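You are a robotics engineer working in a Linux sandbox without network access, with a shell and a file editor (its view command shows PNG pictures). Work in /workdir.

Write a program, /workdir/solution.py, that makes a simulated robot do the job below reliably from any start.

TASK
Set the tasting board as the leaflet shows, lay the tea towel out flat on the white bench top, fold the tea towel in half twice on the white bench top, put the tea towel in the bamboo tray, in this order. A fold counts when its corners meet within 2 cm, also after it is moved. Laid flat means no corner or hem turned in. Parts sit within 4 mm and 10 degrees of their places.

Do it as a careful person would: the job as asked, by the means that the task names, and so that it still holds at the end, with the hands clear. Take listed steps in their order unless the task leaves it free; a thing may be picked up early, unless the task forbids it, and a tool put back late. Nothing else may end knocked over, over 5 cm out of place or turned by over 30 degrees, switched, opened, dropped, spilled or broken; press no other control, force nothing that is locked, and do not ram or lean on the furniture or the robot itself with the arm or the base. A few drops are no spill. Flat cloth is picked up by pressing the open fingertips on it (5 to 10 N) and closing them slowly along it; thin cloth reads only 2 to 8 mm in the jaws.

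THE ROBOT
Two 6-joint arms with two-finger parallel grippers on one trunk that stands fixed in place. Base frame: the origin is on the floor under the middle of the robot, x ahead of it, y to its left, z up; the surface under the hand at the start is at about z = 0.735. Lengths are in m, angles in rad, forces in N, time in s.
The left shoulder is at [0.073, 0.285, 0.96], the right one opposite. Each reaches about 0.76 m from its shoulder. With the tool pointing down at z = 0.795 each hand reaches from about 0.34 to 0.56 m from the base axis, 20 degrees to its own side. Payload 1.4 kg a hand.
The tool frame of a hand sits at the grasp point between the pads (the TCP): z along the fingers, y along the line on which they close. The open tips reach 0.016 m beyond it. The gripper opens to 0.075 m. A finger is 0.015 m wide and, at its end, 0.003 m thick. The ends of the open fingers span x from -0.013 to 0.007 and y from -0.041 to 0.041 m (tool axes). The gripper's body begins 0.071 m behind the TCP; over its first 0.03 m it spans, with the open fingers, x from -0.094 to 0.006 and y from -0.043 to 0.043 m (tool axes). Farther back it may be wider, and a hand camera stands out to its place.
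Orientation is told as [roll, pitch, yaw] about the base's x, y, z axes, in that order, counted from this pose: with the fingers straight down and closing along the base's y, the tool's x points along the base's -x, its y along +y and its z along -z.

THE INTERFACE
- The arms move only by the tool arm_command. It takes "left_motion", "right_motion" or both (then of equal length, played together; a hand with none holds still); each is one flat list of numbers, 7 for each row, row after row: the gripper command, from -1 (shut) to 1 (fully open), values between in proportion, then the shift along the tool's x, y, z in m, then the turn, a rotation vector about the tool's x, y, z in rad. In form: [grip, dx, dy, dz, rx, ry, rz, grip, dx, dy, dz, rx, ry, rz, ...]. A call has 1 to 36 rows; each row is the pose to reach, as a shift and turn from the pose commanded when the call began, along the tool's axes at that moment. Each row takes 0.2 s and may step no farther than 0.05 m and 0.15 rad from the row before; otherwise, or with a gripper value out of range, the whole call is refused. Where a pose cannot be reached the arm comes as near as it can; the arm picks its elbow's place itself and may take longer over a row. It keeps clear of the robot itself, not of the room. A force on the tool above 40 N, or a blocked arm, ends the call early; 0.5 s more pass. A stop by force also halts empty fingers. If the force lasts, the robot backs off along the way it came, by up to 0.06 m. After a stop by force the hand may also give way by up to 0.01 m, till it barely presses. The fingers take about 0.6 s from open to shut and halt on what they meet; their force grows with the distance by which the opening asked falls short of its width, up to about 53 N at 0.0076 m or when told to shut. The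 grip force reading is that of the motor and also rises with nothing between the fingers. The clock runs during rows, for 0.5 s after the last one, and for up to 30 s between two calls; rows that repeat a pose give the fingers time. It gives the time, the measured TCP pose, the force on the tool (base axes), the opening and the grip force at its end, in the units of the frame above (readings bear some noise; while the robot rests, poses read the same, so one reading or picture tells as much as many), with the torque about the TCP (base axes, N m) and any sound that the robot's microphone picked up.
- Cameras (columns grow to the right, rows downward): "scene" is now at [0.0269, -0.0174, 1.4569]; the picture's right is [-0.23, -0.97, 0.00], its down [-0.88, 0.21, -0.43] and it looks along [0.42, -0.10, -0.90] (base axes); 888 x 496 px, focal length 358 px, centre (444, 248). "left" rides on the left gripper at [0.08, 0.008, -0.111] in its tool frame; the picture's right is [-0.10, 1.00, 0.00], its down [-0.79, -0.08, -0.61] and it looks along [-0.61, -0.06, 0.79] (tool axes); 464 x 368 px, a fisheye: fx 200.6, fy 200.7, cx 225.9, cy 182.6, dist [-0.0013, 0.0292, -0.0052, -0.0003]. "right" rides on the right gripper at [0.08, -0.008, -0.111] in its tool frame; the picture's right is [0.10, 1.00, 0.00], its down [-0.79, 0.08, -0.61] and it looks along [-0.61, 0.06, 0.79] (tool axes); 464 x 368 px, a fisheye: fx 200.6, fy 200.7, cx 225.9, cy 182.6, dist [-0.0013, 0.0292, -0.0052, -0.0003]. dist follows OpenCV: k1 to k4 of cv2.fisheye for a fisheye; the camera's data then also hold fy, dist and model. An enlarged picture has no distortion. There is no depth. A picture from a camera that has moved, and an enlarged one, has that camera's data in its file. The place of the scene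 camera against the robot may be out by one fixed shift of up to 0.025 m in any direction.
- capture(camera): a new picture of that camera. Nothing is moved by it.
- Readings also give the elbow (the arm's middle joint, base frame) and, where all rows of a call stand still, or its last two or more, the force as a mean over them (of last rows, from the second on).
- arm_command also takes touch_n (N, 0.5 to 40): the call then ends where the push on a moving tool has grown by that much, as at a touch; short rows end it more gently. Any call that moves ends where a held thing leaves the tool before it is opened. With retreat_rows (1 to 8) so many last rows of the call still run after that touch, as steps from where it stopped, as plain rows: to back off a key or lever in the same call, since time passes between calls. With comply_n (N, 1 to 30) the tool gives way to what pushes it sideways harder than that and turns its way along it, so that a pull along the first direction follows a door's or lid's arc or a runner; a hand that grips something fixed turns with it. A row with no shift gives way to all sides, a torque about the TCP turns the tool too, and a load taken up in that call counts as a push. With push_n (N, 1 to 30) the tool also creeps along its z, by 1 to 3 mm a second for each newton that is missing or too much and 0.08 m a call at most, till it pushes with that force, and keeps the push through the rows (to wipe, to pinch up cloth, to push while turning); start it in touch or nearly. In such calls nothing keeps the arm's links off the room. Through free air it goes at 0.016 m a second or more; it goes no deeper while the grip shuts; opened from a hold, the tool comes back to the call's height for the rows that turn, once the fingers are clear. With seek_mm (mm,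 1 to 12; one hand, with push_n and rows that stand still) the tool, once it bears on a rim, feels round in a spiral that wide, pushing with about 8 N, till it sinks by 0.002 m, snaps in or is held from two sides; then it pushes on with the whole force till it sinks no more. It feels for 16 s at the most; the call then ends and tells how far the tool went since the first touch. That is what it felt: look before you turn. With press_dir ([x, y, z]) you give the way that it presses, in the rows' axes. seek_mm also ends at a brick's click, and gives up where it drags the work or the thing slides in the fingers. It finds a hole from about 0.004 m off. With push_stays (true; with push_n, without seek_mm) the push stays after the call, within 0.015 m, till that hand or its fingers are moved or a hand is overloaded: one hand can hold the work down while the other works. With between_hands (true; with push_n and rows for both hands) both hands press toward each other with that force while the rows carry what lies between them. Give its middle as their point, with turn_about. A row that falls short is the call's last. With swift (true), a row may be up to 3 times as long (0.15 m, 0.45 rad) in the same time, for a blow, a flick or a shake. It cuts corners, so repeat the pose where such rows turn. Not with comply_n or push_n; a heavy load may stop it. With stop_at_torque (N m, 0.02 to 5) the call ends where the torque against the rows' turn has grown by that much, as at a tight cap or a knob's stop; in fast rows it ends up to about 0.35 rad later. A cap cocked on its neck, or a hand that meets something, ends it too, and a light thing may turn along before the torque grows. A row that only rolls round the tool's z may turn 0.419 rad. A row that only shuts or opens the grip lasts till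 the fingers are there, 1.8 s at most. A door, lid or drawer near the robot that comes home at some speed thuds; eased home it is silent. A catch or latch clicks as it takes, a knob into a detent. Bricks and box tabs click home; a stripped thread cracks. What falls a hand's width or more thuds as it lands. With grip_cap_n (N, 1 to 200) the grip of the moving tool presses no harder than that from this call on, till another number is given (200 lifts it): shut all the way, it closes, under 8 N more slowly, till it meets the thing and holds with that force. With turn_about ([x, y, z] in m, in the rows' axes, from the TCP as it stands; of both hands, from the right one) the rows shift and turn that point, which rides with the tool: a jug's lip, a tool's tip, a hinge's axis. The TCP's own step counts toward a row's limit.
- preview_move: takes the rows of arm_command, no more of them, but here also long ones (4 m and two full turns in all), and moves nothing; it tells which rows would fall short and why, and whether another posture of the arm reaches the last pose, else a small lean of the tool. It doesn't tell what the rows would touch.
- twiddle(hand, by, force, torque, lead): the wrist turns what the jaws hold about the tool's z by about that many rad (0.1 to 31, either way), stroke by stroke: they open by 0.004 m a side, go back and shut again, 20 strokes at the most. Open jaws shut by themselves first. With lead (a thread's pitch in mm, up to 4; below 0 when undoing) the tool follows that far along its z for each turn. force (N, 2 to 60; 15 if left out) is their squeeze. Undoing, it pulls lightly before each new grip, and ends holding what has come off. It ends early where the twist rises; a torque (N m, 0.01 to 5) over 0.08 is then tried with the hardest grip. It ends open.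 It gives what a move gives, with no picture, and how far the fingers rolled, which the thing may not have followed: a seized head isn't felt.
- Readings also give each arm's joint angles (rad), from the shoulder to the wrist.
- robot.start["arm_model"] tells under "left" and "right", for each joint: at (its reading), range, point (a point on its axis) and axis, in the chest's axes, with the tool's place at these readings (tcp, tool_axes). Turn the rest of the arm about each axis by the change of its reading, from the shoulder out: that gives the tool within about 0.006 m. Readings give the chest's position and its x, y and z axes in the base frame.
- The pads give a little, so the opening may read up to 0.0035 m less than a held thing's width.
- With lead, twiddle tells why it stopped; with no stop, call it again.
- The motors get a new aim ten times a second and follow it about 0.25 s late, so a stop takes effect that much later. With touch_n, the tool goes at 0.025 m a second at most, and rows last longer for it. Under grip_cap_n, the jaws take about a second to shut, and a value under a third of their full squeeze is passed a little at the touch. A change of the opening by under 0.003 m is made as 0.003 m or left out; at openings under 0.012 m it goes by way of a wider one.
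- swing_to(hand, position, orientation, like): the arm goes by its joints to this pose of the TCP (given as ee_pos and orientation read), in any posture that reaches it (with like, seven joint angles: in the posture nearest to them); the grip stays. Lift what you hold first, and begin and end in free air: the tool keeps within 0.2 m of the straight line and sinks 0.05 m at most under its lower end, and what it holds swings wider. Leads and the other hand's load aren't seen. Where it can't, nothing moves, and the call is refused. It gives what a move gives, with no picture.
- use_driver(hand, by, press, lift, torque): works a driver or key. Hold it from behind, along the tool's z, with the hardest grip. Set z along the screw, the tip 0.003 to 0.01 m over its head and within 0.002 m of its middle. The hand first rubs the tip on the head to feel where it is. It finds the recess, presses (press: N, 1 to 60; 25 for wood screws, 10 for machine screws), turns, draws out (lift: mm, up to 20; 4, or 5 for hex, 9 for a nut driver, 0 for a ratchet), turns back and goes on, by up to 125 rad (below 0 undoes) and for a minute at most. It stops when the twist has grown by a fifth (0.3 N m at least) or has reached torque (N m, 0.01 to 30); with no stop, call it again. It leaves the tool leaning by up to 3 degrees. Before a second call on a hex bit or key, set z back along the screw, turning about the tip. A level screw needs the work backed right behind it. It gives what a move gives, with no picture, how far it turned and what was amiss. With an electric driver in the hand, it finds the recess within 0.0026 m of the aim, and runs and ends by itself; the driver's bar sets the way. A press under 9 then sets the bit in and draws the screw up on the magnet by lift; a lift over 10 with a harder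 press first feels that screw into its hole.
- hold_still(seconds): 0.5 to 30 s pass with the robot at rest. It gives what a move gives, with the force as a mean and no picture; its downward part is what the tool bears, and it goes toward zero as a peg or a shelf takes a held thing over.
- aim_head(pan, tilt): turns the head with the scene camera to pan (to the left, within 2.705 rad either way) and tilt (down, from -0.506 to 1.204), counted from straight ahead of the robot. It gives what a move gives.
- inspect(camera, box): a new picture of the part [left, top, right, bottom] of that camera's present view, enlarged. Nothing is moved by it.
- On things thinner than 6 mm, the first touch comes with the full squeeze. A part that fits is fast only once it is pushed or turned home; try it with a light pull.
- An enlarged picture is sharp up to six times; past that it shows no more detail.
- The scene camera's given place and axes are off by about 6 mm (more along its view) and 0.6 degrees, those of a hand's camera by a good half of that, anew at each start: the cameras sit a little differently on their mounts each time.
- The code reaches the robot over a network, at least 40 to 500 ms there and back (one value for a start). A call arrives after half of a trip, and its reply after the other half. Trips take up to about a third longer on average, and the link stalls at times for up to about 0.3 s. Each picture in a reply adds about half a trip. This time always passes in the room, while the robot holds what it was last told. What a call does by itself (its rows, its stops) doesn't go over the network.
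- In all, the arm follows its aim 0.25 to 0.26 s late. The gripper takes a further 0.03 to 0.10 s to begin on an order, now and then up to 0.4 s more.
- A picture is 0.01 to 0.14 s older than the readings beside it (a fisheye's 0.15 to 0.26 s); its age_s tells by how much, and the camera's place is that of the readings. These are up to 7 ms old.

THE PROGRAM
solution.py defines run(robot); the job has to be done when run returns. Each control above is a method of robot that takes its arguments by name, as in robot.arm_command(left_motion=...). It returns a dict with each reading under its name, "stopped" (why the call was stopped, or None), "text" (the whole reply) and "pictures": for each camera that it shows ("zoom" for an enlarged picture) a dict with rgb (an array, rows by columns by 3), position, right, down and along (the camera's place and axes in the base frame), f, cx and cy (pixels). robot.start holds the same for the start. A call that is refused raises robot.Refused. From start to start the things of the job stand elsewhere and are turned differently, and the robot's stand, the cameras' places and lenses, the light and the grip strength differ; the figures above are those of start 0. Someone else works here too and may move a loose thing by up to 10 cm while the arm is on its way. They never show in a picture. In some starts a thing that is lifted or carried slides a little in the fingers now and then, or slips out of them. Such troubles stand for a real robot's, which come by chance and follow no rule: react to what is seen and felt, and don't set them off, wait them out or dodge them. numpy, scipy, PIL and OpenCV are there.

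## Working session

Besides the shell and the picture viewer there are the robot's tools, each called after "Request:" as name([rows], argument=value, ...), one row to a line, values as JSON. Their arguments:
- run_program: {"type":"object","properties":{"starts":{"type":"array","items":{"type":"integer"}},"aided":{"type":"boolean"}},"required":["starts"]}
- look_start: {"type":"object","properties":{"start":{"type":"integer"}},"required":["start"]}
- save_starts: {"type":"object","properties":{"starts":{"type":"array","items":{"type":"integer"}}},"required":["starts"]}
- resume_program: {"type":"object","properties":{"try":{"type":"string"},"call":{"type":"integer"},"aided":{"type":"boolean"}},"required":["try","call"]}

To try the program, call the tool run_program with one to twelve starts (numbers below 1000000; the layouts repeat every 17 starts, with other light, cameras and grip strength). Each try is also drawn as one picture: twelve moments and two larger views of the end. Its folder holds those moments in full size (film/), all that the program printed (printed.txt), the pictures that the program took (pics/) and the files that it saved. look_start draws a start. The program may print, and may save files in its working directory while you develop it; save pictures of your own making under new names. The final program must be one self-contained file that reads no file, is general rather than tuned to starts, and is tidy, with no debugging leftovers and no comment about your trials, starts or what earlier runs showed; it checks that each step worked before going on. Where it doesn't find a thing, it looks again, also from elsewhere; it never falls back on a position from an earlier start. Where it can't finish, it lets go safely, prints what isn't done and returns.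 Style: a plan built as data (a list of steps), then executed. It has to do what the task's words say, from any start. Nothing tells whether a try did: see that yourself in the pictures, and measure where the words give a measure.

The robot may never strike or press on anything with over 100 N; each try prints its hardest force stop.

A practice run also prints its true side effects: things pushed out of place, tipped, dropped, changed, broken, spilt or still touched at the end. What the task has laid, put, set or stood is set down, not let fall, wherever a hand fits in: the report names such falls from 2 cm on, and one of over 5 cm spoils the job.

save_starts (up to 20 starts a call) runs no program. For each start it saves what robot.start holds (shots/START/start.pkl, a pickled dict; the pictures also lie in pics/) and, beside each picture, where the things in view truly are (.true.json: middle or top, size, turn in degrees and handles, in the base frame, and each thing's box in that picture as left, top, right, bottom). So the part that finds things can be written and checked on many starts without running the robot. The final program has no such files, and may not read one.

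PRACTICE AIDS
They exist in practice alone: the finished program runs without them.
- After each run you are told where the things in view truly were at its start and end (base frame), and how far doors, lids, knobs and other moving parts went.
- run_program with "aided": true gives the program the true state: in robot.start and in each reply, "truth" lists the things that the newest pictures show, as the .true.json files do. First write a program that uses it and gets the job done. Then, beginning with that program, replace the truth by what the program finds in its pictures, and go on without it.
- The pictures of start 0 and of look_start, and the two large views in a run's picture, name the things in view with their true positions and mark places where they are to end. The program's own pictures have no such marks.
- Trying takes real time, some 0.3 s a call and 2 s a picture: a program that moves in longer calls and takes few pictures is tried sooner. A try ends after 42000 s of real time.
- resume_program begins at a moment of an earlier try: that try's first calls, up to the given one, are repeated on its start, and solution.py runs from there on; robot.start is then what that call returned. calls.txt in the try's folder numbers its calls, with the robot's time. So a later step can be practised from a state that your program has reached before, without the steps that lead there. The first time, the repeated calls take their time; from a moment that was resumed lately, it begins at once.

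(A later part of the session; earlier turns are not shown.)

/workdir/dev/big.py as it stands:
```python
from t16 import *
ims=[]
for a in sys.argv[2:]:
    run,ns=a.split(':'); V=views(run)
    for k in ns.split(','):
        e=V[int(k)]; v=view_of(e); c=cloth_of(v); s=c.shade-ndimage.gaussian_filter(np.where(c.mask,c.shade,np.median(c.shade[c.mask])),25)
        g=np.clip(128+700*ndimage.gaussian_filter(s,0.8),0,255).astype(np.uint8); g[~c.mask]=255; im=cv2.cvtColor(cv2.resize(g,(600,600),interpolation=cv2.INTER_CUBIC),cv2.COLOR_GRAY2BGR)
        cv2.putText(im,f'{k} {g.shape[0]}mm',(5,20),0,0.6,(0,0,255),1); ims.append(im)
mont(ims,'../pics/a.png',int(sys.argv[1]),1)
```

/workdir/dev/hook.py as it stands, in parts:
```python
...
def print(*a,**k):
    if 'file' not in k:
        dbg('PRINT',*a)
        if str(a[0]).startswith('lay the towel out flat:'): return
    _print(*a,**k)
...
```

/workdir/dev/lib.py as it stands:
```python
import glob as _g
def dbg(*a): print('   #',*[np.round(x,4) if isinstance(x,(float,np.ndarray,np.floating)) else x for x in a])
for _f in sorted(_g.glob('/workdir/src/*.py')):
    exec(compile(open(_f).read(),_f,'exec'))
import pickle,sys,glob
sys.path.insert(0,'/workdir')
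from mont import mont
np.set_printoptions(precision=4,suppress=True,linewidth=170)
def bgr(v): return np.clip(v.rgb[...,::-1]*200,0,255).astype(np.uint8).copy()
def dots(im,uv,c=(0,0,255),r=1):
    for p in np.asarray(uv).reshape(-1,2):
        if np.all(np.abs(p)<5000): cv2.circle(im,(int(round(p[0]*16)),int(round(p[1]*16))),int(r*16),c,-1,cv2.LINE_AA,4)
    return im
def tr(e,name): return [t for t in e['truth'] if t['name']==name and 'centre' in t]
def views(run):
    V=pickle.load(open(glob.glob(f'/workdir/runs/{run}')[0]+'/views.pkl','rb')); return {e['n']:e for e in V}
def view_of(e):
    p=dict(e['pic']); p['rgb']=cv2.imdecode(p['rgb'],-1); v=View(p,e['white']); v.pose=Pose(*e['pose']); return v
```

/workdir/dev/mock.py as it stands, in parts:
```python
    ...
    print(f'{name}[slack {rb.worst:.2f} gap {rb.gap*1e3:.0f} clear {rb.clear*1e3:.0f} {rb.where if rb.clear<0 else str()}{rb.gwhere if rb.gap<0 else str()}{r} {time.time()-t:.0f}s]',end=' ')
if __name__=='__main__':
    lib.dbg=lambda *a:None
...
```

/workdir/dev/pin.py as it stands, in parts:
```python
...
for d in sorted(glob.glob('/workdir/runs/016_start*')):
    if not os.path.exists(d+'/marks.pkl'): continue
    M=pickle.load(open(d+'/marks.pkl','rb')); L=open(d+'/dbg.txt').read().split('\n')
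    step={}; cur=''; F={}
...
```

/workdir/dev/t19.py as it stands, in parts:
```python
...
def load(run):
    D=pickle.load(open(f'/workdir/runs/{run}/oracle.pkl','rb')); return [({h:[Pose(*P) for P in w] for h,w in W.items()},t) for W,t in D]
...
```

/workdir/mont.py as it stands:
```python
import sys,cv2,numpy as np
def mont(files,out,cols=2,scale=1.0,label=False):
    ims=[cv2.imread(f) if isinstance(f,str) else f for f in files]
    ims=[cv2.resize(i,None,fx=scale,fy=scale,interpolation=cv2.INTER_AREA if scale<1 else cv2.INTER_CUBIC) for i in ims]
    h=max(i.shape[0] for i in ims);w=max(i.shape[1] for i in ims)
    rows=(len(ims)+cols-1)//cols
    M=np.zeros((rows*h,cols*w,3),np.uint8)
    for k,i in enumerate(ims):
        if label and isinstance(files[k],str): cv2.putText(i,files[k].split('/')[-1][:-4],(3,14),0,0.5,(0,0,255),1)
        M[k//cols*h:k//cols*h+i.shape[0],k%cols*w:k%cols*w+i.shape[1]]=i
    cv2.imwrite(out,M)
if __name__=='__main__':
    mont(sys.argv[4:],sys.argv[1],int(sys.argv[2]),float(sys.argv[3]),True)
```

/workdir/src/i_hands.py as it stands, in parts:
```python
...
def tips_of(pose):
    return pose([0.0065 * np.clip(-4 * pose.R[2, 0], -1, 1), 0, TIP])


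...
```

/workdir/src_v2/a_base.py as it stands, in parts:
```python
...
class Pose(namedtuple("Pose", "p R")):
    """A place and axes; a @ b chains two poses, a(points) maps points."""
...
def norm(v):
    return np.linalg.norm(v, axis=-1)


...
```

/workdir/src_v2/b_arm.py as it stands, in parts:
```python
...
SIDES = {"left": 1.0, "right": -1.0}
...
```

Request:
run_program(starts=[188,189,190,191,192,193,194,197,198,200,201,202], aided=true)

```text
start 188: the program ran to its end; ended at 957 s after 721 calls; force stops 1, the hardest at 76 N; side effects: none; picture: runs/018_start188/film.png
truly, at the start (base frame, m): tasting board middle [0.475, -0.365, 0.743], turned -85.0 degrees; clay teapot middle [0.29, -0.153, 0.759], turned 73.0 degrees; teapot lid middle [0.228, -0.459, 0.748], turned -110.0 degrees; tasting cup middle [0.267, -0.269, 0.752], turned -103.0 degrees; tasting cup middle [0.339, -0.586, 0.752], turned 37.0 degrees; tasting cup middle [0.316, -0.412, 0.752], turned 160.0 degrees; tea towel middle [0.433, -0.137, 0.75], its own corners [[0.47, -0.029, 0.736], [0.407, -0.106, 0.736], [0.47, -0.221, 0.736], [0.481, -0.086, 0.736]], 33% lying open; white bench top top [0.52, -0.11, 0.735], turned -90.0 degrees; bamboo tray top [0.36, 0.225, 0.739], turned -90.0 degrees; bamboo tray middle [0.36, 0.225, 0.746], turned -90.0 degrees; leaflet middle [0.714, -0.387, 0.868], turned -91.0 degrees
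truly, at the end (base frame, m): tasting board middle [0.483, -0.359, 0.743], turned -87.0 degrees; clay teapot middle [0.518, -0.357, 0.769], turned -86.0 degrees; teapot lid middle [0.518, -0.357, 0.799], turned -37.0 degrees; tasting cup middle [0.444, -0.362, 0.762], turned 99.0 degrees; tasting cup middle [0.446, -0.427, 0.762], turned 49.0 degrees; tasting cup middle [0.439, -0.293, 0.762], turned -147.0 degrees; tea towel middle [0.365, 0.212, 0.758], its own corners [[0.42, 0.226, 0.74], [0.373, 0.264, 0.745], [0.425, 0.248, 0.759], [0.305, 0.224, 0.744]], 21% lying open; white bench top top [0.52, -0.11, 0.735], turned -90.0 degrees; bamboo tray top [0.36, 0.225, 0.739], turned -90.0 degrees; bamboo tray middle [0.36, 0.225, 0.746], turned -90.0 degrees
spread True 0.47 [ 55 131 148 228 283 336]
fold_once True 0.33 [ 72 109 139 218 287 343]
fold the towel in half again: left hand out of reach, approached as far as the arm can: row 4 (row 4: the arm can't take that pose from this posture; short by 0.005 m and 0.0 rad)
fold_again True 0.19 [ 32  83  89 106 136 166]
put the towel in the tray: left hand out of reach, approached as far as the arm can: row 1 (row 1: the arm can't take that pose from this posture; short by 0.0 m and 0.07 rad)
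put the towel in the tray: the folded towel is out of reach
put the towel in the tray: the folded towel is out of reach
put_in_tray False 0.21 [ 29  56  61  79 115 123]
real 2899 clock 954.1 calls 699

start 189: the program ran to its end; ended at 838 s after 677 calls; force stops 1, the hardest at 43 N; side effects: none; picture: runs/018_start189/film.png
truly, at the start (base frame, m): tasting board middle [0.577, -0.36, 0.743], turned -93.0 degrees; clay teapot middle [0.409, -0.286, 0.759], turned -109.0 degrees; teapot lid middle [0.44, -0.147, 0.748], turned -139.0 degrees; tasting cup middle [0.323, -0.537, 0.752], turned 159.0 degrees; tasting cup middle [0.362, -0.068, 0.752], turned 98.0 degrees; tasting cup middle [0.331, -0.423, 0.752], turned 111.0 degrees; tea towel middle [0.494, 0.007, 0.749], its own corners [[0.49, 0.129, 0.736], [0.442, 0.027, 0.736], [0.551, -0.079, 0.736], [0.539, 0.075, 0.736]], 31% lying open; white bench top top [0.62, -0.01, 0.735], turned -90.0 degrees; bamboo tray top [0.46, 0.325, 0.739], turned -90.0 degrees; dosing cup middle [0.47, -0.85, 0.754], turned -90.0 degrees; bamboo tray middle [0.46, 0.325, 0.746], turned -90.0 degrees; dosing cup middle [0.54, -0.86, 0.754], turned -90.0 degrees
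truly, at the end (base frame, m): tasting board middle [0.576, -0.36, 0.743], turned -93.0 degrees; clay teapot middle [0.612, -0.365, 0.769], turned -96.0 degrees; teapot lid middle [0.613, -0.364, 0.799], turned -162.0 degrees; tasting cup middle [0.537, -0.359, 0.762], turned -56.0 degrees; tasting cup middle [0.534, -0.426, 0.762], turned -46.0 degrees; tasting cup middle [0.541, -0.291, 0.762], turned -133.0 degrees; tea towel middle [0.473, 0.018, 0.742], its own corners [[0.558, 0.194, 0.739], [0.296, 0.088, 0.737], [0.453, -0.023, 0.739], [0.577, -0.083, 0.736]], 70% lying open; white bench top top [0.62, -0.01, 0.735], turned -90.0 degrees; bamboo tray top [0.453, 0.35, 0.739], turned -85.0 degrees
spread True 0.69 [137 189 242 276 282 325]
fold the towel in half: left hand out of reach, approached as far as the arm can: row 1 (row 1: joint 4 at its end (1 is at the shoulder); short by 0.03 m and 0.052 rad)
fold the towel in half: stopped in row 11 (right hand): the held thing left the tool; the commanded pose is now the measured one
fold the towel in half: the towel's sides are out of reach
fold_once False 0.7 [138 192 241 278 283 329]
real 2339 clock 836.3 calls 622

start 190: the program ran to its end; ended at 1107 s after 740 calls; force stops 0; side effects: none; picture: runs/018_start190/film.png
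truly, at the start (base frame, m): tasting board middle [0.556, -0.256, 0.743], turned -97.0 degrees; clay teapot middle [0.399, -0.103, 0.759], turned -90.0 degrees; teapot lid middle [0.383, -0.39, 0.748], turned -79.0 degrees; tasting cup middle [0.397, -0.281, 0.752], turned -70.0 degrees; tasting cup middle [0.313, -0.231, 0.752], turned -104.0 degrees; tasting cup middle [0.338, -0.504, 0.752], turned 117.0 degrees; tea towel middle [0.555, 0.071, 0.749], its own corners [[0.573, 0.199, 0.736], [0.509, 0.095, 0.736], [0.577, -0.025, 0.736], [0.617, 0.094, 0.736]], 35% lying open; white bench top top [0.62, 0.04, 0.735], turned -90.0 degrees; bamboo tray top [0.46, 0.375, 0.739], turned -90.0 degrees; bamboo tray middle [0.46, 0.375, 0.746], turned -90.0 degrees; dosing cup middle [0.47, -0.8, 0.754], turned -90.0 degrees; dosing cup middle [0.54, -0.81, 0.754], turned -90.0 degrees; dosing cup middle [0.465, -0.87, 0.754], turned -90.0 degrees; dosing cup middle [0.61, -0.81, 0.754], turned -90.0 degrees
truly, at the end (base frame, m): tasting board middle [0.556, -0.256, 0.743], turned -97.0 degrees; clay teapot middle [0.591, -0.262, 0.769], turned -97.0 degrees; teapot lid middle [0.593, -0.261, 0.799], turned -56.0 degrees; tasting cup middle [0.524, -0.186, 0.762], turned -57.0 degrees; tasting cup middle [0.515, -0.252, 0.762], turned -20.0 degrees; tasting cup middle [0.508, -0.317, 0.762], turned 110.0 degrees; tea towel middle [0.455, 0.405, 0.751], its own corners [[0.402, 0.338, 0.74], [0.369, 0.372, 0.74], [0.349, 0.381, 0.761], [0.4, 0.352, 0.742]], 26% lying open; white bench top top [0.62, 0.04, 0.735], turned -90.0 degrees; bamboo tray top [0.46, 0.375, 0.739], turned -90.0 degrees
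spread True 0.98 [275 281 281 284 381 410]
fold_once True 0.47 [  9  18 272 280 286 295]
fold_again True 0.25 [11 17 21 23 34 37]
put_in_tray True 0.26 [14 30 37 47 62 71]
real 2934 clock 1105.2 calls 717

start 191: the program ran to its end; ended at 972 s after 754 calls; force stops 2, the hardest at 48 N; side effects: none; picture: runs/018_start191/film.png
truly, at the start (base frame, m): tasting board middle [0.51, -0.305, 0.743], turned -103.0 degrees; clay teapot middle [0.367, -0.268, 0.759], turned -95.0 degrees; teapot lid middle [0.352, -0.449, 0.748], turned -165.0 degrees; tasting cup middle [0.278, -0.165, 0.752], turned 171.0 degrees; tasting cup middle [0.276, -0.255, 0.752], turned -40.0 degrees; tasting cup middle [0.267, -0.462, 0.752], turned -27.0 degrees; tea towel middle [0.461, -0.006, 0.75], its own corners [[0.495, 0.115, 0.736], [0.422, 0.025, 0.736], [0.474, -0.104, 0.736], [0.529, 0.009, 0.736]], 31% lying open; white bench top top [0.57, -0.01, 0.735], turned -90.0 degrees; bamboo tray top [0.41, 0.325, 0.739], turned -90.0 degrees; bamboo tray middle [0.41, 0.325, 0.746], turned -90.0 degrees
truly, at the end (base frame, m): tasting board middle [0.51, -0.305, 0.743], turned -103.0 degrees; clay teapot middle [0.546, -0.314, 0.769], turned -103.0 degrees; teapot lid middle [0.545, -0.312, 0.799], turned -37.0 degrees; tasting cup middle [0.472, -0.296, 0.762], turned -122.0 degrees; tasting cup middle [0.487, -0.232, 0.762], turned -41.0 degrees; tasting cup middle [0.457, -0.362, 0.762], turned -38.0 degrees; tea towel middle [0.424, 0.334, 0.752], its own corners [[0.364, 0.42, 0.74], [0.38, 0.366, 0.74], [0.404, 0.416, 0.74], [0.399, 0.415, 0.741]], 24% lying open; white bench top top [0.57, -0.01, 0.735], turned -90.0 degrees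; bamboo tray top [0.41, 0.325, 0.739], turned -90.0 degrees
spread True 0.93 [263 277 284 288 382 403]
fold_once True 0.51 [ 38  43 237 274 275 312]
fold_again True 0.28 [26 31 39 40 43 57]
put_in_tray True 0.24 [ 5 35 40 53 55 56]
real 2899 clock 970.7 calls 736

start 192: the program ran to its end; ended at 961 s after 816 calls; force stops 0; side effects: none; picture: runs/018_start192/film.png
truly, at the start (base frame, m): tasting board middle [0.454, -0.219, 0.743], turned -92.0 degrees; clay teapot middle [0.318, -0.077, 0.759], turned 92.0 degrees; teapot lid middle [0.326, -0.301, 0.748], turned -109.0 degrees; tasting cup middle [0.21, -0.14, 0.752], turned -38.0 degrees; tasting cup middle [0.381, -0.417, 0.752], turned 83.0 degrees; tasting cup middle [0.228, -0.303, 0.752], turned -11.0 degrees; tea towel middle [0.467, 0.081, 0.751], its own corners [[0.465, 0.196, 0.736], [0.42, 0.104, 0.736], [0.512, -0.022, 0.736], [0.537, 0.136, 0.736]], 30% lying open; white bench top top [0.52, 0.09, 0.735], turned -90.0 degrees; bamboo tray top [0.36, 0.425, 0.739], turned -90.0 degrees; bamboo tray middle [0.36, 0.425, 0.746], turned -90.0 degrees; dosing cup middle [0.37, -0.75, 0.754], turned -90.0 degrees; dosing cup middle [0.44, -0.76, 0.754], turned -90.0 degrees; dosing cup middle [0.365, -0.82, 0.754], turned -90.0 degrees
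truly, at the end (base frame, m): tasting board middle [0.454, -0.219, 0.743], turned -92.0 degrees; clay teapot middle [0.489, -0.222, 0.769], turned -91.0 degrees; teapot lid middle [0.491, -0.22, 0.799], turned -101.0 degrees; tasting cup middle [0.21, -0.14, 0.752], turned -38.0 degrees; tasting cup middle [0.415, -0.217, 0.762], turned 102.0 degrees; tasting cup middle [0.228, -0.303, 0.752], turned -11.0 degrees; tea towel middle [0.378, 0.452, 0.754], its own corners [[0.341, 0.381, 0.753], [0.354, 0.428, 0.74], [0.344, 0.429, 0.755], [0.331, 0.378, 0.741]], 21% lying open; white bench top top [0.52, 0.09, 0.735], turned -90.0 degrees; bamboo tray top [0.36, 0.425, 0.739], turned -90.0 degrees; bamboo tray middle [0.36, 0.425, 0.746], turned -90.0 degrees; dosing cup middle [0.37, -0.75, 0.754], turned -90.0 degrees
put the cup 1 in its place: no hand can move the cup
put the cup 1 in its place: no hand can move the cup
put the cup 1 in its place: no hand can move the cup
put the cup 1 in its place: no hand can move the cup
put the cup 1 in its place: no hand can move the cup
put the cup 1 in its place: no hand can move the cup
put the cup 3 in its place: no hand can move the cup
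put the cup 3 in its place: no hand can move the cup
put the cup 3 in its place: no hand can move the cup
put the cup 3 in its place: no hand can move the cup
put the cup 3 in its place: no hand can move the cup
put the cup 3 in its place: no hand can move the cup
spread True 0.9 [174 241 246 269 313 337]
fold_once True 0.44 [ 28  35 248 250 260 261]
fold_again True 0.26 [10 16 34 36 37 38]
put_in_tray True 0.21 [16 18 48 50 54 55]
real 3254 clock 959.2 calls 796

start 193: the program ran to its end; ended at 1426 s after 1039 calls; force stops 0; side effects: none; picture: runs/018_start193/film.png
truly, at the start (base frame, m): tasting board middle [0.563, -0.323, 0.743], turned -97.0 degrees; clay teapot middle [0.423, -0.266, 0.759], turned -94.0 degrees; teapot lid middle [0.359, -0.389, 0.748], turned -101.0 degrees; tasting cup middle [0.399, -0.083, 0.752], turned -21.0 degrees; tasting cup middle [0.474, -0.497, 0.752], turned 151.0 degrees; tasting cup middle [0.323, -0.502, 0.752], turned -160.0 degrees; tea towel middle [0.54, -0.087, 0.751], its own corners [[0.554, 0.031, 0.736], [0.495, -0.063, 0.736], [0.579, -0.19, 0.736], [0.593, -0.04, 0.736]], 31% lying open; white bench top top [0.62, -0.06, 0.735], turned -90.0 degrees; bamboo tray top [0.46, 0.275, 0.739], turned -90.0 degrees; bamboo tray middle [0.46, 0.275, 0.746], turned -90.0 degrees; leaflet middle [0.784, -0.361, 0.868], turned -88.0 degrees
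truly, at the end (base frame, m): tasting board middle [0.563, -0.323, 0.743], turned -97.0 degrees; clay teapot middle [0.599, -0.328, 0.769], turned -98.0 degrees; teapot lid middle [0.601, -0.327, 0.799], turned -87.0 degrees; tasting cup middle [0.531, -0.252, 0.762], turned 164.0 degrees; tasting cup middle [0.522, -0.319, 0.762], turned 64.0 degrees; tasting cup middle [0.516, -0.385, 0.762], turned 166.0 degrees; tea towel middle [0.343, -0.009, 0.741], its own corners [[0.313, -0.158, 0.736], [0.452, -0.146, 0.738], [0.448, 0.143, 0.736], [0.296, 0.112, 0.739]], 63% lying open; white bench top top [0.62, -0.06, 0.735], turned -90.0 degrees; bamboo tray top [0.46, 0.286, 0.739], turned -94.0 degrees; bamboo tray middle [0.46, 0.286, 0.746], turned -94.0 degrees
put the cup 1 in its place: the hand's camera doesn't show the board or the tray clearly
put the cup 1 in its place: the hand's camera doesn't show the board or the tray clearly
put the cup 1 in its place: the hand's camera doesn't show the board or the tray clearly
put the cup 1 in its place: the hand's camera doesn't show the board or the tray clearly
put the cup 3 in its place: the cup doesn't go into its place
spread True 0.59 [108 170 248 283 290 305]
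fold the towel in half: the fingers don't hold the towel
fold the towel in half: the fingers don't hold the towel
fold the towel in half: stopped in row 2 (right hand): the held thing left the tool; the commanded pose is now the measured one
fold_once False 0.63 [140 155 271 289 301 330]
real 3069 clock 1426.2 calls 1024

start 194: the program ran to its end; ended at 1038 s after 772 calls; force stops 0; side effects: none; picture: runs/018_start194/film.png
truly, at the start (base frame, m): tasting board middle [0.464, -0.47, 0.743], turned -76.0 degrees; clay teapot middle [0.354, -0.272, 0.759], turned -110.0 degrees; teapot lid middle [0.306, -0.45, 0.748], turned 131.0 degrees; tasting cup middle [0.225, -0.311, 0.752], turned 73.0 degrees; tasting cup middle [0.226, -0.413, 0.752], turned -117.0 degrees; tasting cup middle [0.227, -0.514, 0.752], turned -15.0 degrees; tea towel middle [0.388, -0.131, 0.75], its own corners [[0.363, -0.009, 0.736], [0.356, -0.121, 0.736], [0.439, -0.196, 0.736], [0.44, -0.088, 0.736]], 33% lying open; white bench top top [0.52, -0.06, 0.735], turned -90.0 degrees; bamboo tray top [0.36, 0.275, 0.739], turned -90.0 degrees; bamboo tray middle [0.36, 0.275, 0.746], turned -90.0 degrees
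truly, at the end (base frame, m): tasting board middle [0.464, -0.47, 0.743], turned -76.0 degrees; clay teapot middle [0.499, -0.461, 0.769], turned -75.0 degrees; teapot lid middle [0.499, -0.461, 0.799], turned 76.0 degrees; tasting cup middle [0.441, -0.543, 0.762], turned 87.0 degrees; tasting cup middle [0.409, -0.416, 0.762], turned -173.0 degrees; tasting cup middle [0.426, -0.48, 0.762], turned -70.0 degrees; tea towel middle [0.441, -0.054, 0.742], its own corners [[0.371, -0.21, 0.739], [0.474, -0.188, 0.736], [0.496, 0.04, 0.736], [0.34, 0.027, 0.746]], 64% lying open; white bench top top [0.52, -0.06, 0.735], turned -90.0 degrees; bamboo tray top [0.36, 0.275, 0.739], turned -90.0 degrees; bamboo tray middle [0.36, 0.275, 0.746], turned -90.0 degrees; leaflet middle [0.735, -0.417, 0.868], turned -82.0 degrees
spread True 0.79 [166 217 221 239 290 305]
fold the towel in half: the fingers don't hold the towel
fold the towel in half: the fingers don't hold the towel
fold the towel in half: the fingers don't hold the towel
fold_once False 0.64 [105 157 229 239 254 280]
real 2676 clock 1038.1 calls 747

start 197: the program ran to its end; ended at 1218 s after 784 calls; force stops 1, the hardest at 42 N; side effects: none; picture: runs/018_start197/film.png
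truly, at the start (base frame, m): tasting board middle [0.477, -0.236, 0.743], turned -99.0 degrees; clay teapot middle [0.327, -0.193, 0.759], turned -92.0 degrees; teapot lid middle [0.239, -0.316, 0.748], turned 21.0 degrees; tasting cup middle [0.242, -0.056, 0.752], turned 104.0 degrees; tasting cup middle [0.327, -0.492, 0.752], turned -169.0 degrees; tasting cup middle [0.228, -0.466, 0.752], turned 19.0 degrees; tea towel middle [0.439, 0.057, 0.751], its own corners [[0.431, 0.174, 0.736], [0.421, 0.066, 0.736], [0.491, -0.022, 0.736], [0.488, 0.104, 0.736]], 30% lying open; white bench top top [0.52, 0.04, 0.735], turned -90.0 degrees; bamboo tray top [0.36, 0.375, 0.739], turned -90.0 degrees; bamboo tray middle [0.36, 0.375, 0.746], turned -90.0 degrees; dosing cup middle [0.37, -0.8, 0.754], turned -90.0 degrees
truly, at the end (base frame, m): tasting board middle [0.477, -0.236, 0.743], turned -99.0 degrees; clay teapot middle [0.513, -0.244, 0.769], turned -100.0 degrees; teapot lid middle [0.513, -0.244, 0.799], turned -89.0 degrees; tasting cup middle [0.449, -0.165, 0.762], turned 74.0 degrees; tasting cup middle [0.436, -0.231, 0.762], turned -38.0 degrees; tasting cup middle [0.426, -0.294, 0.762], turned 24.0 degrees; tea towel middle [0.364, 0.362, 0.752], its own corners [[0.288, 0.417, 0.751], [0.324, 0.383, 0.743], [0.322, 0.417, 0.74], [0.302, 0.394, 0.75]], 23% lying open; white bench top top [0.52, 0.04, 0.735], turned -90.0 degrees; bamboo tray top [0.36, 0.375, 0.739], turned -90.0 degrees; bamboo tray middle [0.36, 0.375, 0.746], turned -90.0 degrees; dosing cup middle [0.37, -0.8, 0.754], turned -90.0 degrees
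spread True 0.73 [127 153 247 261 279 306]
fold the towel in half: stopped in row 10 (right hand): the held thing left the tool; the commanded pose is now the measured one
fold_once True 0.43 [ 43  62 216 236 258 278]
fold_again True 0.25 [21 33 41 46 55 66]
put_in_tray True 0.23 [26 27 32 34 36 50]
real 3326 clock 1216.0 calls 760

start 198: the program ran to its end; ended at 1224 s after 772 calls; force stops 0; side effects: none; picture: runs/018_start198/film.png
truly, at the start (base frame, m): tasting board middle [0.561, -0.282, 0.743], turned 75.0 degrees; clay teapot middle [0.396, -0.295, 0.759], turned -88.0 degrees; teapot lid middle [0.477, -0.469, 0.748], turned -117.0 degrees; tasting cup middle [0.311, -0.306, 0.752], turned 6.0 degrees; tasting cup middle [0.36, -0.142, 0.752], turned 50.0 degrees; tasting cup middle [0.314, -0.404, 0.752], turned 152.0 degrees; tea towel middle [0.496, 0.007, 0.751], its own corners [[0.495, 0.127, 0.736], [0.472, 0.019, 0.736], [0.547, -0.096, 0.736], [0.538, 0.072, 0.736]], 30% lying open; white bench top top [0.62, -0.01, 0.735], turned -90.0 degrees; bamboo tray top [0.46, 0.325, 0.739], turned -90.0 degrees; bamboo tray middle [0.46, 0.325, 0.746], turned -90.0 degrees; dosing cup middle [0.47, -0.85, 0.754], turned -90.0 degrees; dosing cup middle [0.54, -0.86, 0.754], turned -90.0 degrees
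truly, at the end (base frame, m): tasting board middle [0.561, -0.282, 0.743], turned 75.0 degrees; clay teapot middle [0.527, -0.273, 0.769], turned 75.0 degrees; teapot lid middle [0.528, -0.273, 0.799], turned -53.0 degrees; tasting cup middle [0.618, -0.23, 0.762], turned 156.0 degrees; tasting cup middle [0.601, -0.294, 0.762], turned 44.0 degrees; tasting cup middle [0.583, -0.357, 0.762], turned -173.0 degrees; tea towel middle [0.485, 0.344, 0.751], its own corners [[0.474, 0.451, 0.751], [0.414, 0.366, 0.74], [0.391, 0.38, 0.74], [0.477, 0.453, 0.759]], 28% lying open; white bench top top [0.62, -0.01, 0.735], turned -90.0 degrees; bamboo tray top [0.46, 0.325, 0.739], turned -90.0 degrees
put the cup 3 in its place: the hand's camera doesn't show the board or the tray clearly
put the cup 3 in its place: the hand's camera doesn't show the board or the tray clearly
spread True 0.98 [285 285 286 293 398 414]
fold_once True 0.54 [ 26  30 287 294 294 304]
fold_again True 0.27 [25 25 53 69 73 83]
put_in_tray True 0.28 [  9  27 105 109 110 114]
real 2801 clock 1221.4 calls 762

start 200: the program ran to its end; ended at 908 s after 788 calls; force stops 3, the hardest at 46 N; side effects: none; picture: runs/018_start200/film.png
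truly, at the start (base frame, m): tasting board middle [0.572, -0.409, 0.743], turned -86.0 degrees; clay teapot middle [0.427, -0.34, 0.759], turned -73.0 degrees; teapot lid middle [0.442, -0.463, 0.748], turned -80.0 degrees; tasting cup middle [0.347, -0.443, 0.752], turned 82.0 degrees; tasting cup middle [0.413, -0.109, 0.752], turned 161.0 degrees; tasting cup middle [0.429, -0.556, 0.752], turned -171.0 degrees; tea towel middle [0.486, -0.088, 0.75], its own corners [[0.458, 0.033, 0.736], [0.443, -0.075, 0.736], [0.553, -0.178, 0.736], [0.517, -0.034, 0.736]], 31% lying open; white bench top top [0.62, -0.06, 0.735], turned -90.0 degrees; bamboo tray top [0.46, 0.275, 0.739], turned -90.0 degrees; bamboo tray middle [0.46, 0.275, 0.746], turned -90.0 degrees
truly, at the end (base frame, m): tasting board middle [0.572, -0.409, 0.743], turned -86.0 degrees; clay teapot middle [0.607, -0.409, 0.769], turned -92.0 degrees; teapot lid middle [0.608, -0.407, 0.799], turned -76.0 degrees; tasting cup middle [0.528, -0.344, 0.762], turned 135.0 degrees; tasting cup middle [0.538, -0.479, 0.762], turned -83.0 degrees; tasting cup middle [0.531, -0.412, 0.762], turned 91.0 degrees; tea towel middle [0.404, -0.042, 0.743], its own corners [[0.351, 0.077, 0.737], [0.345, -0.148, 0.738], [0.453, -0.181, 0.736], [0.492, 0.09, 0.744]], 53% lying open; white bench top top [0.62, -0.06, 0.735], turned -90.0 degrees; bamboo tray top [0.45, 0.315, 0.739], turned -85.0 degrees
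put the teapot in its place: the hand's camera doesn't show the teapot clearly
put the cup 3 in its place: the cup doesn't go into its place
spread False 0.53 [113 142 225 274 277 280]
real 2497 clock 907.5 calls 771

start 201: the program ran to its end; ended at 1269 s after 1043 calls; force stops 1, the hardest at 41 N; side effects: none; picture: runs/018_start201/film.png
truly, at the start (base frame, m): tasting board middle [0.514, -0.411, 0.743], turned -87.0 degrees; clay teapot middle [0.366, -0.133, 0.759], turned 106.0 degrees; teapot lid middle [0.382, -0.469, 0.748], turned -164.0 degrees; tasting cup middle [0.366, -0.242, 0.752], turned -98.0 degrees; tasting cup middle [0.279, -0.293, 0.752], turned 46.0 degrees; tasting cup middle [0.383, -0.358, 0.752], turned 170.0 degrees; tea towel middle [0.512, -0.002, 0.751], its own corners [[0.503, 0.116, 0.736], [0.467, 0.011, 0.736], [0.57, -0.088, 0.736], [0.57, 0.045, 0.736]], 29% lying open; white bench top top [0.57, -0.01, 0.735], turned -90.0 degrees; bamboo tray top [0.41, 0.325, 0.739], turned -90.0 degrees; bamboo tray middle [0.41, 0.325, 0.746], turned -90.0 degrees
truly, at the end (base frame, m): tasting board middle [0.514, -0.41, 0.743], turned -87.0 degrees; clay teapot middle [0.55, -0.409, 0.769], turned -86.0 degrees; teapot lid middle [0.551, -0.409, 0.799], turned -42.0 degrees; tasting cup middle [0.474, -0.413, 0.762], turned 130.0 degrees; tasting cup middle [0.477, -0.479, 0.762], turned 8.0 degrees; tasting cup middle [0.471, -0.346, 0.762], turned 152.0 degrees; tea towel middle [0.416, 0.339, 0.751], its own corners [[0.346, 0.27, 0.74], [0.368, 0.294, 0.747], [0.349, 0.309, 0.74], [0.423, 0.292, 0.74]], 23% lying open; white bench top top [0.57, -0.01, 0.735], turned -90.0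 degrees; bamboo tray top [0.41, 0.325, 0.739], turned -90.0 degrees
put the teapot in its place: the hand's camera doesn't show the teapot clearly
put the lid in its place: the lid doesn't sit right
put the lid in its place: no loose lid is in view
put the lid in its place: no loose lid is in view
put the lid in its place: no loose lid is in view
put the lid in its place: no loose lid is in view
put the lid in its place: no loose lid is in view
put the cup 2 in its place: the cup doesn't sit right
put the cup 2 in its place: the cup doesn't sit right
spread True 0.86 [226 259 266 289 339 391]
fold the towel in half: stopped in row 10 (right hand): the held thing left the tool; the commanded pose is now the measured one
fold_once True 0.5 [  6  39 277 282 291 296]
fold_again True 0.24 [28 42 50 60 63 66]
put_in_tray True 0.23 [25 33 39 55 76 80]
real 3391 clock 1267.0 calls 1018

start 202: the program ran to its end; ended at 1201 s after 727 calls; force stops 0; side effects: none; picture: runs/018_start202/film.png
truly, at the start (base frame, m): tasting board middle [0.502, -0.309, 0.743], turned -81.0 degrees; clay teapot middle [0.351, -0.274, 0.759], turned -94.0 degrees; teapot lid middle [0.484, -0.516, 0.748], turned 110.0 degrees; tasting cup middle [0.357, -0.09, 0.752], turned 56.0 degrees; tasting cup middle [0.262, -0.293, 0.752], turned -41.0 degrees; tasting cup middle [0.343, -0.388, 0.752], turned -80.0 degrees; tea towel middle [0.411, 0.036, 0.751], its own corners [[0.429, 0.148, 0.737], [0.376, 0.063, 0.736], [0.457, -0.059, 0.736], [0.489, 0.076, 0.742]], 25% lying open; white bench top top [0.57, -0.01, 0.735], turned -90.0 degrees; bamboo tray top [0.41, 0.325, 0.739], turned -90.0 degrees; bamboo tray middle [0.41, 0.325, 0.746], turned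 -90.0 degrees
truly, at the end (base frame, m): tasting board middle [0.502, -0.309, 0.743], turned -81.0 degrees; clay teapot middle [0.537, -0.303, 0.769], turned -80.0 degrees; teapot lid middle [0.539, -0.302, 0.799], turned 129.0 degrees; tasting cup middle [0.472, -0.379, 0.762], turned -16.0 degrees; tasting cup middle [0.462, -0.314, 0.762], turned -112.0 degrees; tasting cup middle [0.452, -0.248, 0.762], turned -31.0 degrees; tea towel middle [0.427, 0.355, 0.75], its own corners [[0.405, 0.284, 0.74], [0.373, 0.325, 0.752], [0.37, 0.279, 0.74], [0.399, 0.268, 0.747]], 23% lying open; white bench top top [0.57, -0.01, 0.735], turned -90.0 degrees; bamboo tray top [0.41, 0.325, 0.739], turned -90.0 degrees
put the teapot in its place: the hand's camera doesn't show the teapot clearly
spread True 0.75 [153 209 221 259 287 298]
fold_once True 0.43 [ 19  38 193 209 226 241]
fold_again True 0.25 [14 30 55 59 61 70]
put_in_tray True 0.23 [18 32 35 48 53 63]
real 3293 clock 1199.2 calls 715
```

```bash
cd /workdir/dev
cat > rounds.py <<'E'
from lib import *
import re,os
def parse(d):
    M={(m['n'],m['tag']):m for m in pickle.load(open(d+'/marks.pkl','rb'))}; R=[]; cur=None; on=False
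    for l in open(d+'/dbg.txt'):
        w=l.split()
        if 'STEP lay' in l: on=True
        if 'STEP fold' in l: break
        if not on or len(w)<3 or not w[0].isdigit(): continue
        n=int(w[0]); k=w[2]
        if k=='TRUE':
            m=M[n,w[3]]
            if w[3]=='look':
                if cur: cur['after']=m
                cur=dict(run=d[-3:],look=m,msg=''); R.append(cur)
            elif cur: cur.setdefault(w[3],m)
        elif k=='ROUND': cur['k']=int(w[3])
        elif k=='PRINT' and cur: cur['msg']+=l.split('flat:')[-1].strip()[:70] if 'flat:' in l else ''
        elif k=='lay' : cur['dir']='+' if float(re.findall(r'-?[\d.]+',l.split('lay')[1])[0])>0 else '-'
    return [r for r in R if 'k' in r]
def held(r):
    out=[]
    for h in SIDES:
        t=tips_of(Pose(*r['pressed']['tools'][h])); d=norm(r['pressed']['C'][:,:2]-t[:2]); out.append((int(np.argmin(d)),d.min()))
    return out
if __name__=='__main__':
  R=[r for a in sys.argv[1:] for d in sorted(glob.glob(f'/workdir/runs/{a}')) for r in parse(d)]
  for r in R:
    s=f"{r['run']} {r['look']['n']} k{r['k']} {r['look']['open']}"
    if 'shut' in r: s+=' '+' '.join('abcd'[i]+'%d'%(d*1e3) for i,d in held(r))+' w'+'/'.join('%.0f'%(r['shut']['w'][h]*1e3) for h in SIDES)
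    if 'laid' in r: s+=f" {r['dir']} {r['laid']['open']}"
    if 'after' in r: s+=f">{r['after']['open']}"
    print(s,re.sub(r"the fingers don't hold the towel",'MISS',r['msg']).replace('hand out of reach, approached as far as the arm can','OOR').replace('stopped in row','st')[:48])
E
python3 rounds.py '018_start*'
```

```text
188 328 k4 0.33>0.33 no two corners of the towel are in reach
188 333 k7 0.33>0.33 no two corners of the towel are in reach
188 338 k2 0.33>0.33 no two corners of the towel are in reach
188 343 k5 0.33>0.33 no two corners of the towel are in reach
188 348 k0 0.33 b27 c53 w2/3 - 0.51>0.55 
188 385 k3 0.55 d25 c48 w3/0>0.54 MISS
188 417 k6 0.54>0.53 st 11 (right hand): the held thing left the tool
188 442 k1 0.53>0.55 left OOR: row 10 (row 
188 461 k4 0.55 d71 c48 w3/2 + 0.49>0.54 
188 497 k7 0.54>0.48 st 12 (right hand): the force on the tool passed
188 530 k2 0.48 a88 c47 w2/3 - 0.37>0.47 
189 301 k5 0.31>0.32 st 9 (right hand): the held thing left the tool;
189 329 k0 0.32 d27 c17 w2/2>0.6 right OOR: row 1 (row 
189 372 k3 0.6 a33 b45 w2/3>0.3 right OOR: row 4 (row 
189 407 k6 0.3 d24 c37 w4/2>0.55 left OOR: row 2 (row 2
189 453 k1 0.55 b25 c27 w3/4>0.42 right OOR: row 6 (row st 8 (left hand): the forc
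189 496 k4 0.42 a43 c48 w2/7 - 0.38>0.42 
189 530 k7 0.42 a63 d12 w3/2 + 0.63>0.69 
189 565 k2 0.69>0.69 no two corners of the towel are in reach
189 570 k5 0.69>0.69 no two corners of the towel are in reach
189 575 k0 0.69>0.69 no two corners of the towel are in reach
189 580 k3 0.69>0.69 no two corners of the towel are in reach
190 305 k6 0.35>0.36 st 6 (left hand): the held thing left the tool; 
190 327 k1 0.36 a37 c17 w4/4 - 0.39>0.49 
190 363 k4 0.49 a29 d30 w2/2 + 0.88>0.94 
190 394 k7 0.94 c44 d39 w2/4 - 0.85>0.96 
190 425 k2 0.96 d36 a31 w2/2 - 0.92>0.96 
190 456 k5 0.96>0.96 st 11 (left hand): the held thing left the tool;
190 481 k0 0.96 d28 a33 w2/2 - 0.92>0.98 
190 511 k3 0.98 c34 b18 w2/3 + 0.87>0.93 
190 541 k6 0.93 c29 b39 w2/2 + 0.88>0.92 
190 568 k1 0.92 d33 a36 w2/2 - 0.91>0.97 
190 595 k4 0.97 d15 a35 w2/2 - 0.91>0.98 
191 284 k7 0.31 a31 c10 w5/7 - 0.33>0.36 
191 320 k2 0.36 a18 b41 w3/2 + 0.68>0.7 
191 351 k5 0.7 d81 c48 w2/2>0.57 right OOR: row 2 (row right OOR: row 1 (row righ
191 390 k0 0.57 a68 b37 w0/2>0.6 MISS
191 425 k3 0.6 a53 c109 w4/4 + 0.52>0.64 
191 458 k6 0.64>0.67 st 11 (right hand): the force on the tool passed
191 480 k1 0.67 d27 c49 w3/3 - 0.86>0.88 
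191 510 k4 0.88 d33 c48 w3/2 - 0.75>0.75 left OOR: row 2 (row 2left OOR: row 1 (row 1left
191 546 k7 0.75 a29 b40 w2/4>0.54 right OOR: row 2 (row 
191 584 k2 0.54 d32 c48 w2/2 + 0.93>0.94 
191 614 k5 0.94 a16 b46 w5/3 - 0.89>0.93 
192 258 k0 0.3 d48 c41 w2/2 + 0.67>0.73 
192 299 k3 0.73 b32 c67 w2/2>0.27 right OOR: row 17 (rowleft OOR: row 2 (row 2st 1
192 351 k6 0.27 c14 d27 w3/4 - 0.35>0.38 
192 383 k1 0.38>0.38 left OOR: row 9 (row 9
192 410 k4 0.38>0.39 st 7 (left hand): the arm was blocked (arm near 
192 440 k7 0.39 c21 d11 w5/6 - 0.33>0.41 
192 474 k2 0.41 c15 d38 w3/3 - 0.67>0.72 
192 508 k5 0.72 b33 a41 w2/2 + 0.89>0.95 
192 539 k0 0.95 d22 a51 w2/2 - 0.92>0.95 left OOR: row 1 (row 1st 2 (left hand): the arm 
192 589 k3 0.95 a41 b26 w2/3 - 0.87>0.95 
192 630 k6 0.95 d29 c34 w3/3 + 0.87>0.9 
193 580 k1 0.31 a44 c11 w6/3 - 0.35>0.37 
193 612 k4 0.37>0.37 st 10 (left hand): the arm was blocked (arm near
193 637 k7 0.37 d49 c22 w2/5>0.49 left OOR: row 1 (row 1
193 674 k2 0.49 a29 b29 w3/3 + 0.74>0.76 
193 711 k5 0.76>0.75 st 10 (right hand): the held thing left the tool
193 746 k0 0.75 c34 b29 w2/3 - 0.91>0.92 
193 776 k3 0.92 d43 a30 w3/3 + 0.9>0.95 
193 803 k6 0.95 c38 b28 w2/3 - 0.94>0.98 
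193 833 k1 0.98 c39 b28 w2/2 - 0.88>0.95 
193 863 k4 0.95 c40 b22 w3/3 - 0.87>0.93 
193 893 k7 0.93 d51 a37 w3/3>0.59 right OOR: row 8 (row 
194 324 k2 0.33 a19 c32 w2/2 - 0.42>0.46 
194 360 k5 0.46 d32 c35 w2/3 + 0.71>0.76 
194 387 k0 0.76 a40 b23 w2/2>0.84 right OOR: row 20 (rowleft OOR: row 1 (row 1left
194 427 k3 0.84 d32 a55 w2/2 - 0.92>0.97 
194 461 k6 0.97 c39 b23 w0/2>0.94 MISS
194 488 k1 0.94 d30 a27 w2/9 - 0.73>0.81 
194 516 k4 0.81 c68 b24 w0/3>0.81 MISS
194 549 k7 0.81 d33 a40 w3/3 - 0.71>0.82 
194 582 k2 0.82 d26 a31 w2/2 - 0.76>0.82 
194 609 k5 0.82>0.79 st 10 (right hand): the held thing left the tool
194 634 k0 0.79 c88 b42 w8/4 + 0.76>0.79 
197 311 k5 0.3 a38 c18 w1/2 + 0.32>0.34 
197 343 k0 0.34 b40 c41 w4/2 - 0.41>0.44 
197 372 k3 0.44 b44 c48 w6/2 - 0.35>0.4 
197 400 k6 0.4>0.39 st 11 (left hand): the held thing left the tool;
197 425 k1 0.39 b52 d18 w3/2 + 0.49>0.55 
197 466 k4 0.55 c38 d39 w2/3>0.65 right OOR: row 20 (rowleft OOR: row 1 (row 1
197 501 k7 0.65 c37 b41 w2/3 + 0.51>0.53 
197 534 k2 0.53>0.54 st 6 (left hand): the force on the tool passed i
197 551 k5 0.54 c22 a67 w2/2 + 0.74>0.8 
197 583 k0 0.8 c16 b85 w2/2 + 0.69>0.72 
197 610 k3 0.72 c28 b35 w2/4 + 0.64>0.73 
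198 419 k6 0.3 d47 c11 w2/3 + 0.66>0.7 
198 454 k1 0.7 a42 b41 w3/2 - 0.86>0.93 
198 481 k4 0.93 a38 b31 w0/3>0.95 MISS
198 508 k7 0.95 d47 c33 w2/2>0.65 left OOR: row 8 (row 8
198 543 k2 0.65 a28 b34 w0/2>0.63 MISS
198 580 k5 0.63 a21 b33 w0/0>0.65 MISS
198 616 k0 0.65 a32 b24 w2/2 + 0.85>0.92 
198 643 k3 0.92 c35 b36 w2/3 - 0.89>0.98 
200 398 k0 0.32 a37 c5 w2/2 - 0.48>0.5 
200 434 k3 0.5 d34 c35 w4/2>0.3 left OOR: row 8 (row 8
200 467 k6 0.3 a36 c24 w3/2 + 0.35>0.39 
200 505 k1 0.39 d53 c39 w0/2>0.45 MISS
200 542 k4 0.45 d56 c32 w2/0>0.52 MISS
200 579 k7 0.52 d67 c37 w2/4 - 0.8>0.92 
200 615 k2 0.92 d16 c20 w2/2 - 0.86>0.93 
200 652 k5 0.93 a1 b51 w0/3>0.91 MISS
200 689 k0 0.91 a26 d20 w0/0>0.93 MISS
200 728 k3 0.93 a36 b47 w2/3 right OOR: row 6 (row st 1 (left hand): the arm 
201 527 k1 0.29 a36 c38 w3/2>0.36 left OOR: row 1 (row 1st 6 (right hand): the hel
201 573 k4 0.36 b42 c46 w3/1>0.35 MISS
201 605 k7 0.35 b70 a37 w7/4 - 0.34>0.42 
201 636 k2 0.42 d45 a42 w2/2 + 0.89>0.94 
201 666 k5 0.94 c26 b37 w2/2 - 0.9>0.94 
201 696 k0 0.94 c27 b22 w2/2 - 0.82>0.86 
201 726 k3 0.86 c24 b32 w2/3 - 0.82>0.88 
201 756 k6 0.88 c24 b27 w2/2 - 0.89>0.92 
201 786 k1 0.92>0.92 st 8 (left hand): the arm was blocked (arm near 
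201 816 k4 0.92 c27 b34 w3/2 - 0.82>0.86 st 4 (left hand): the arm was blocked (arm near 
201 854 k7 0.86>0.86 st 6 (left hand): the force on the tool passed i
202 282 k2 0.25 a48 c18 w4/0>0.25 MISS
202 309 k5 0.25 a28 c21 w4/2 + 0.37>0.45 
202 341 k0 0.45 b37 c29 w2/0>0.46 MISS
202 369 k3 0.46 b33 c36 w2/2 - 0.87>0.94 
202 399 k6 0.94 a41 d28 w2/2 + 0.94>0.96 
202 426 k1 0.96 b39 c31 w5/3 - 0.73>0.8 
202 453 k4 0.8 b41 c31 w3/2 - 0.8>0.85 
202 480 k7 0.85 a32 d33 w3/2 + 0.75>0.83 
202 513 k2 0.83 a27 d25 w2/2 + 0.85>0.88 
202 544 k5 0.88 b42 c30 w3/2 - 0.78>0.82 right OOR: row 1 (row 
202 578 k0 0.82 b16 c23 w2/2 - 0.71>0.75 
```

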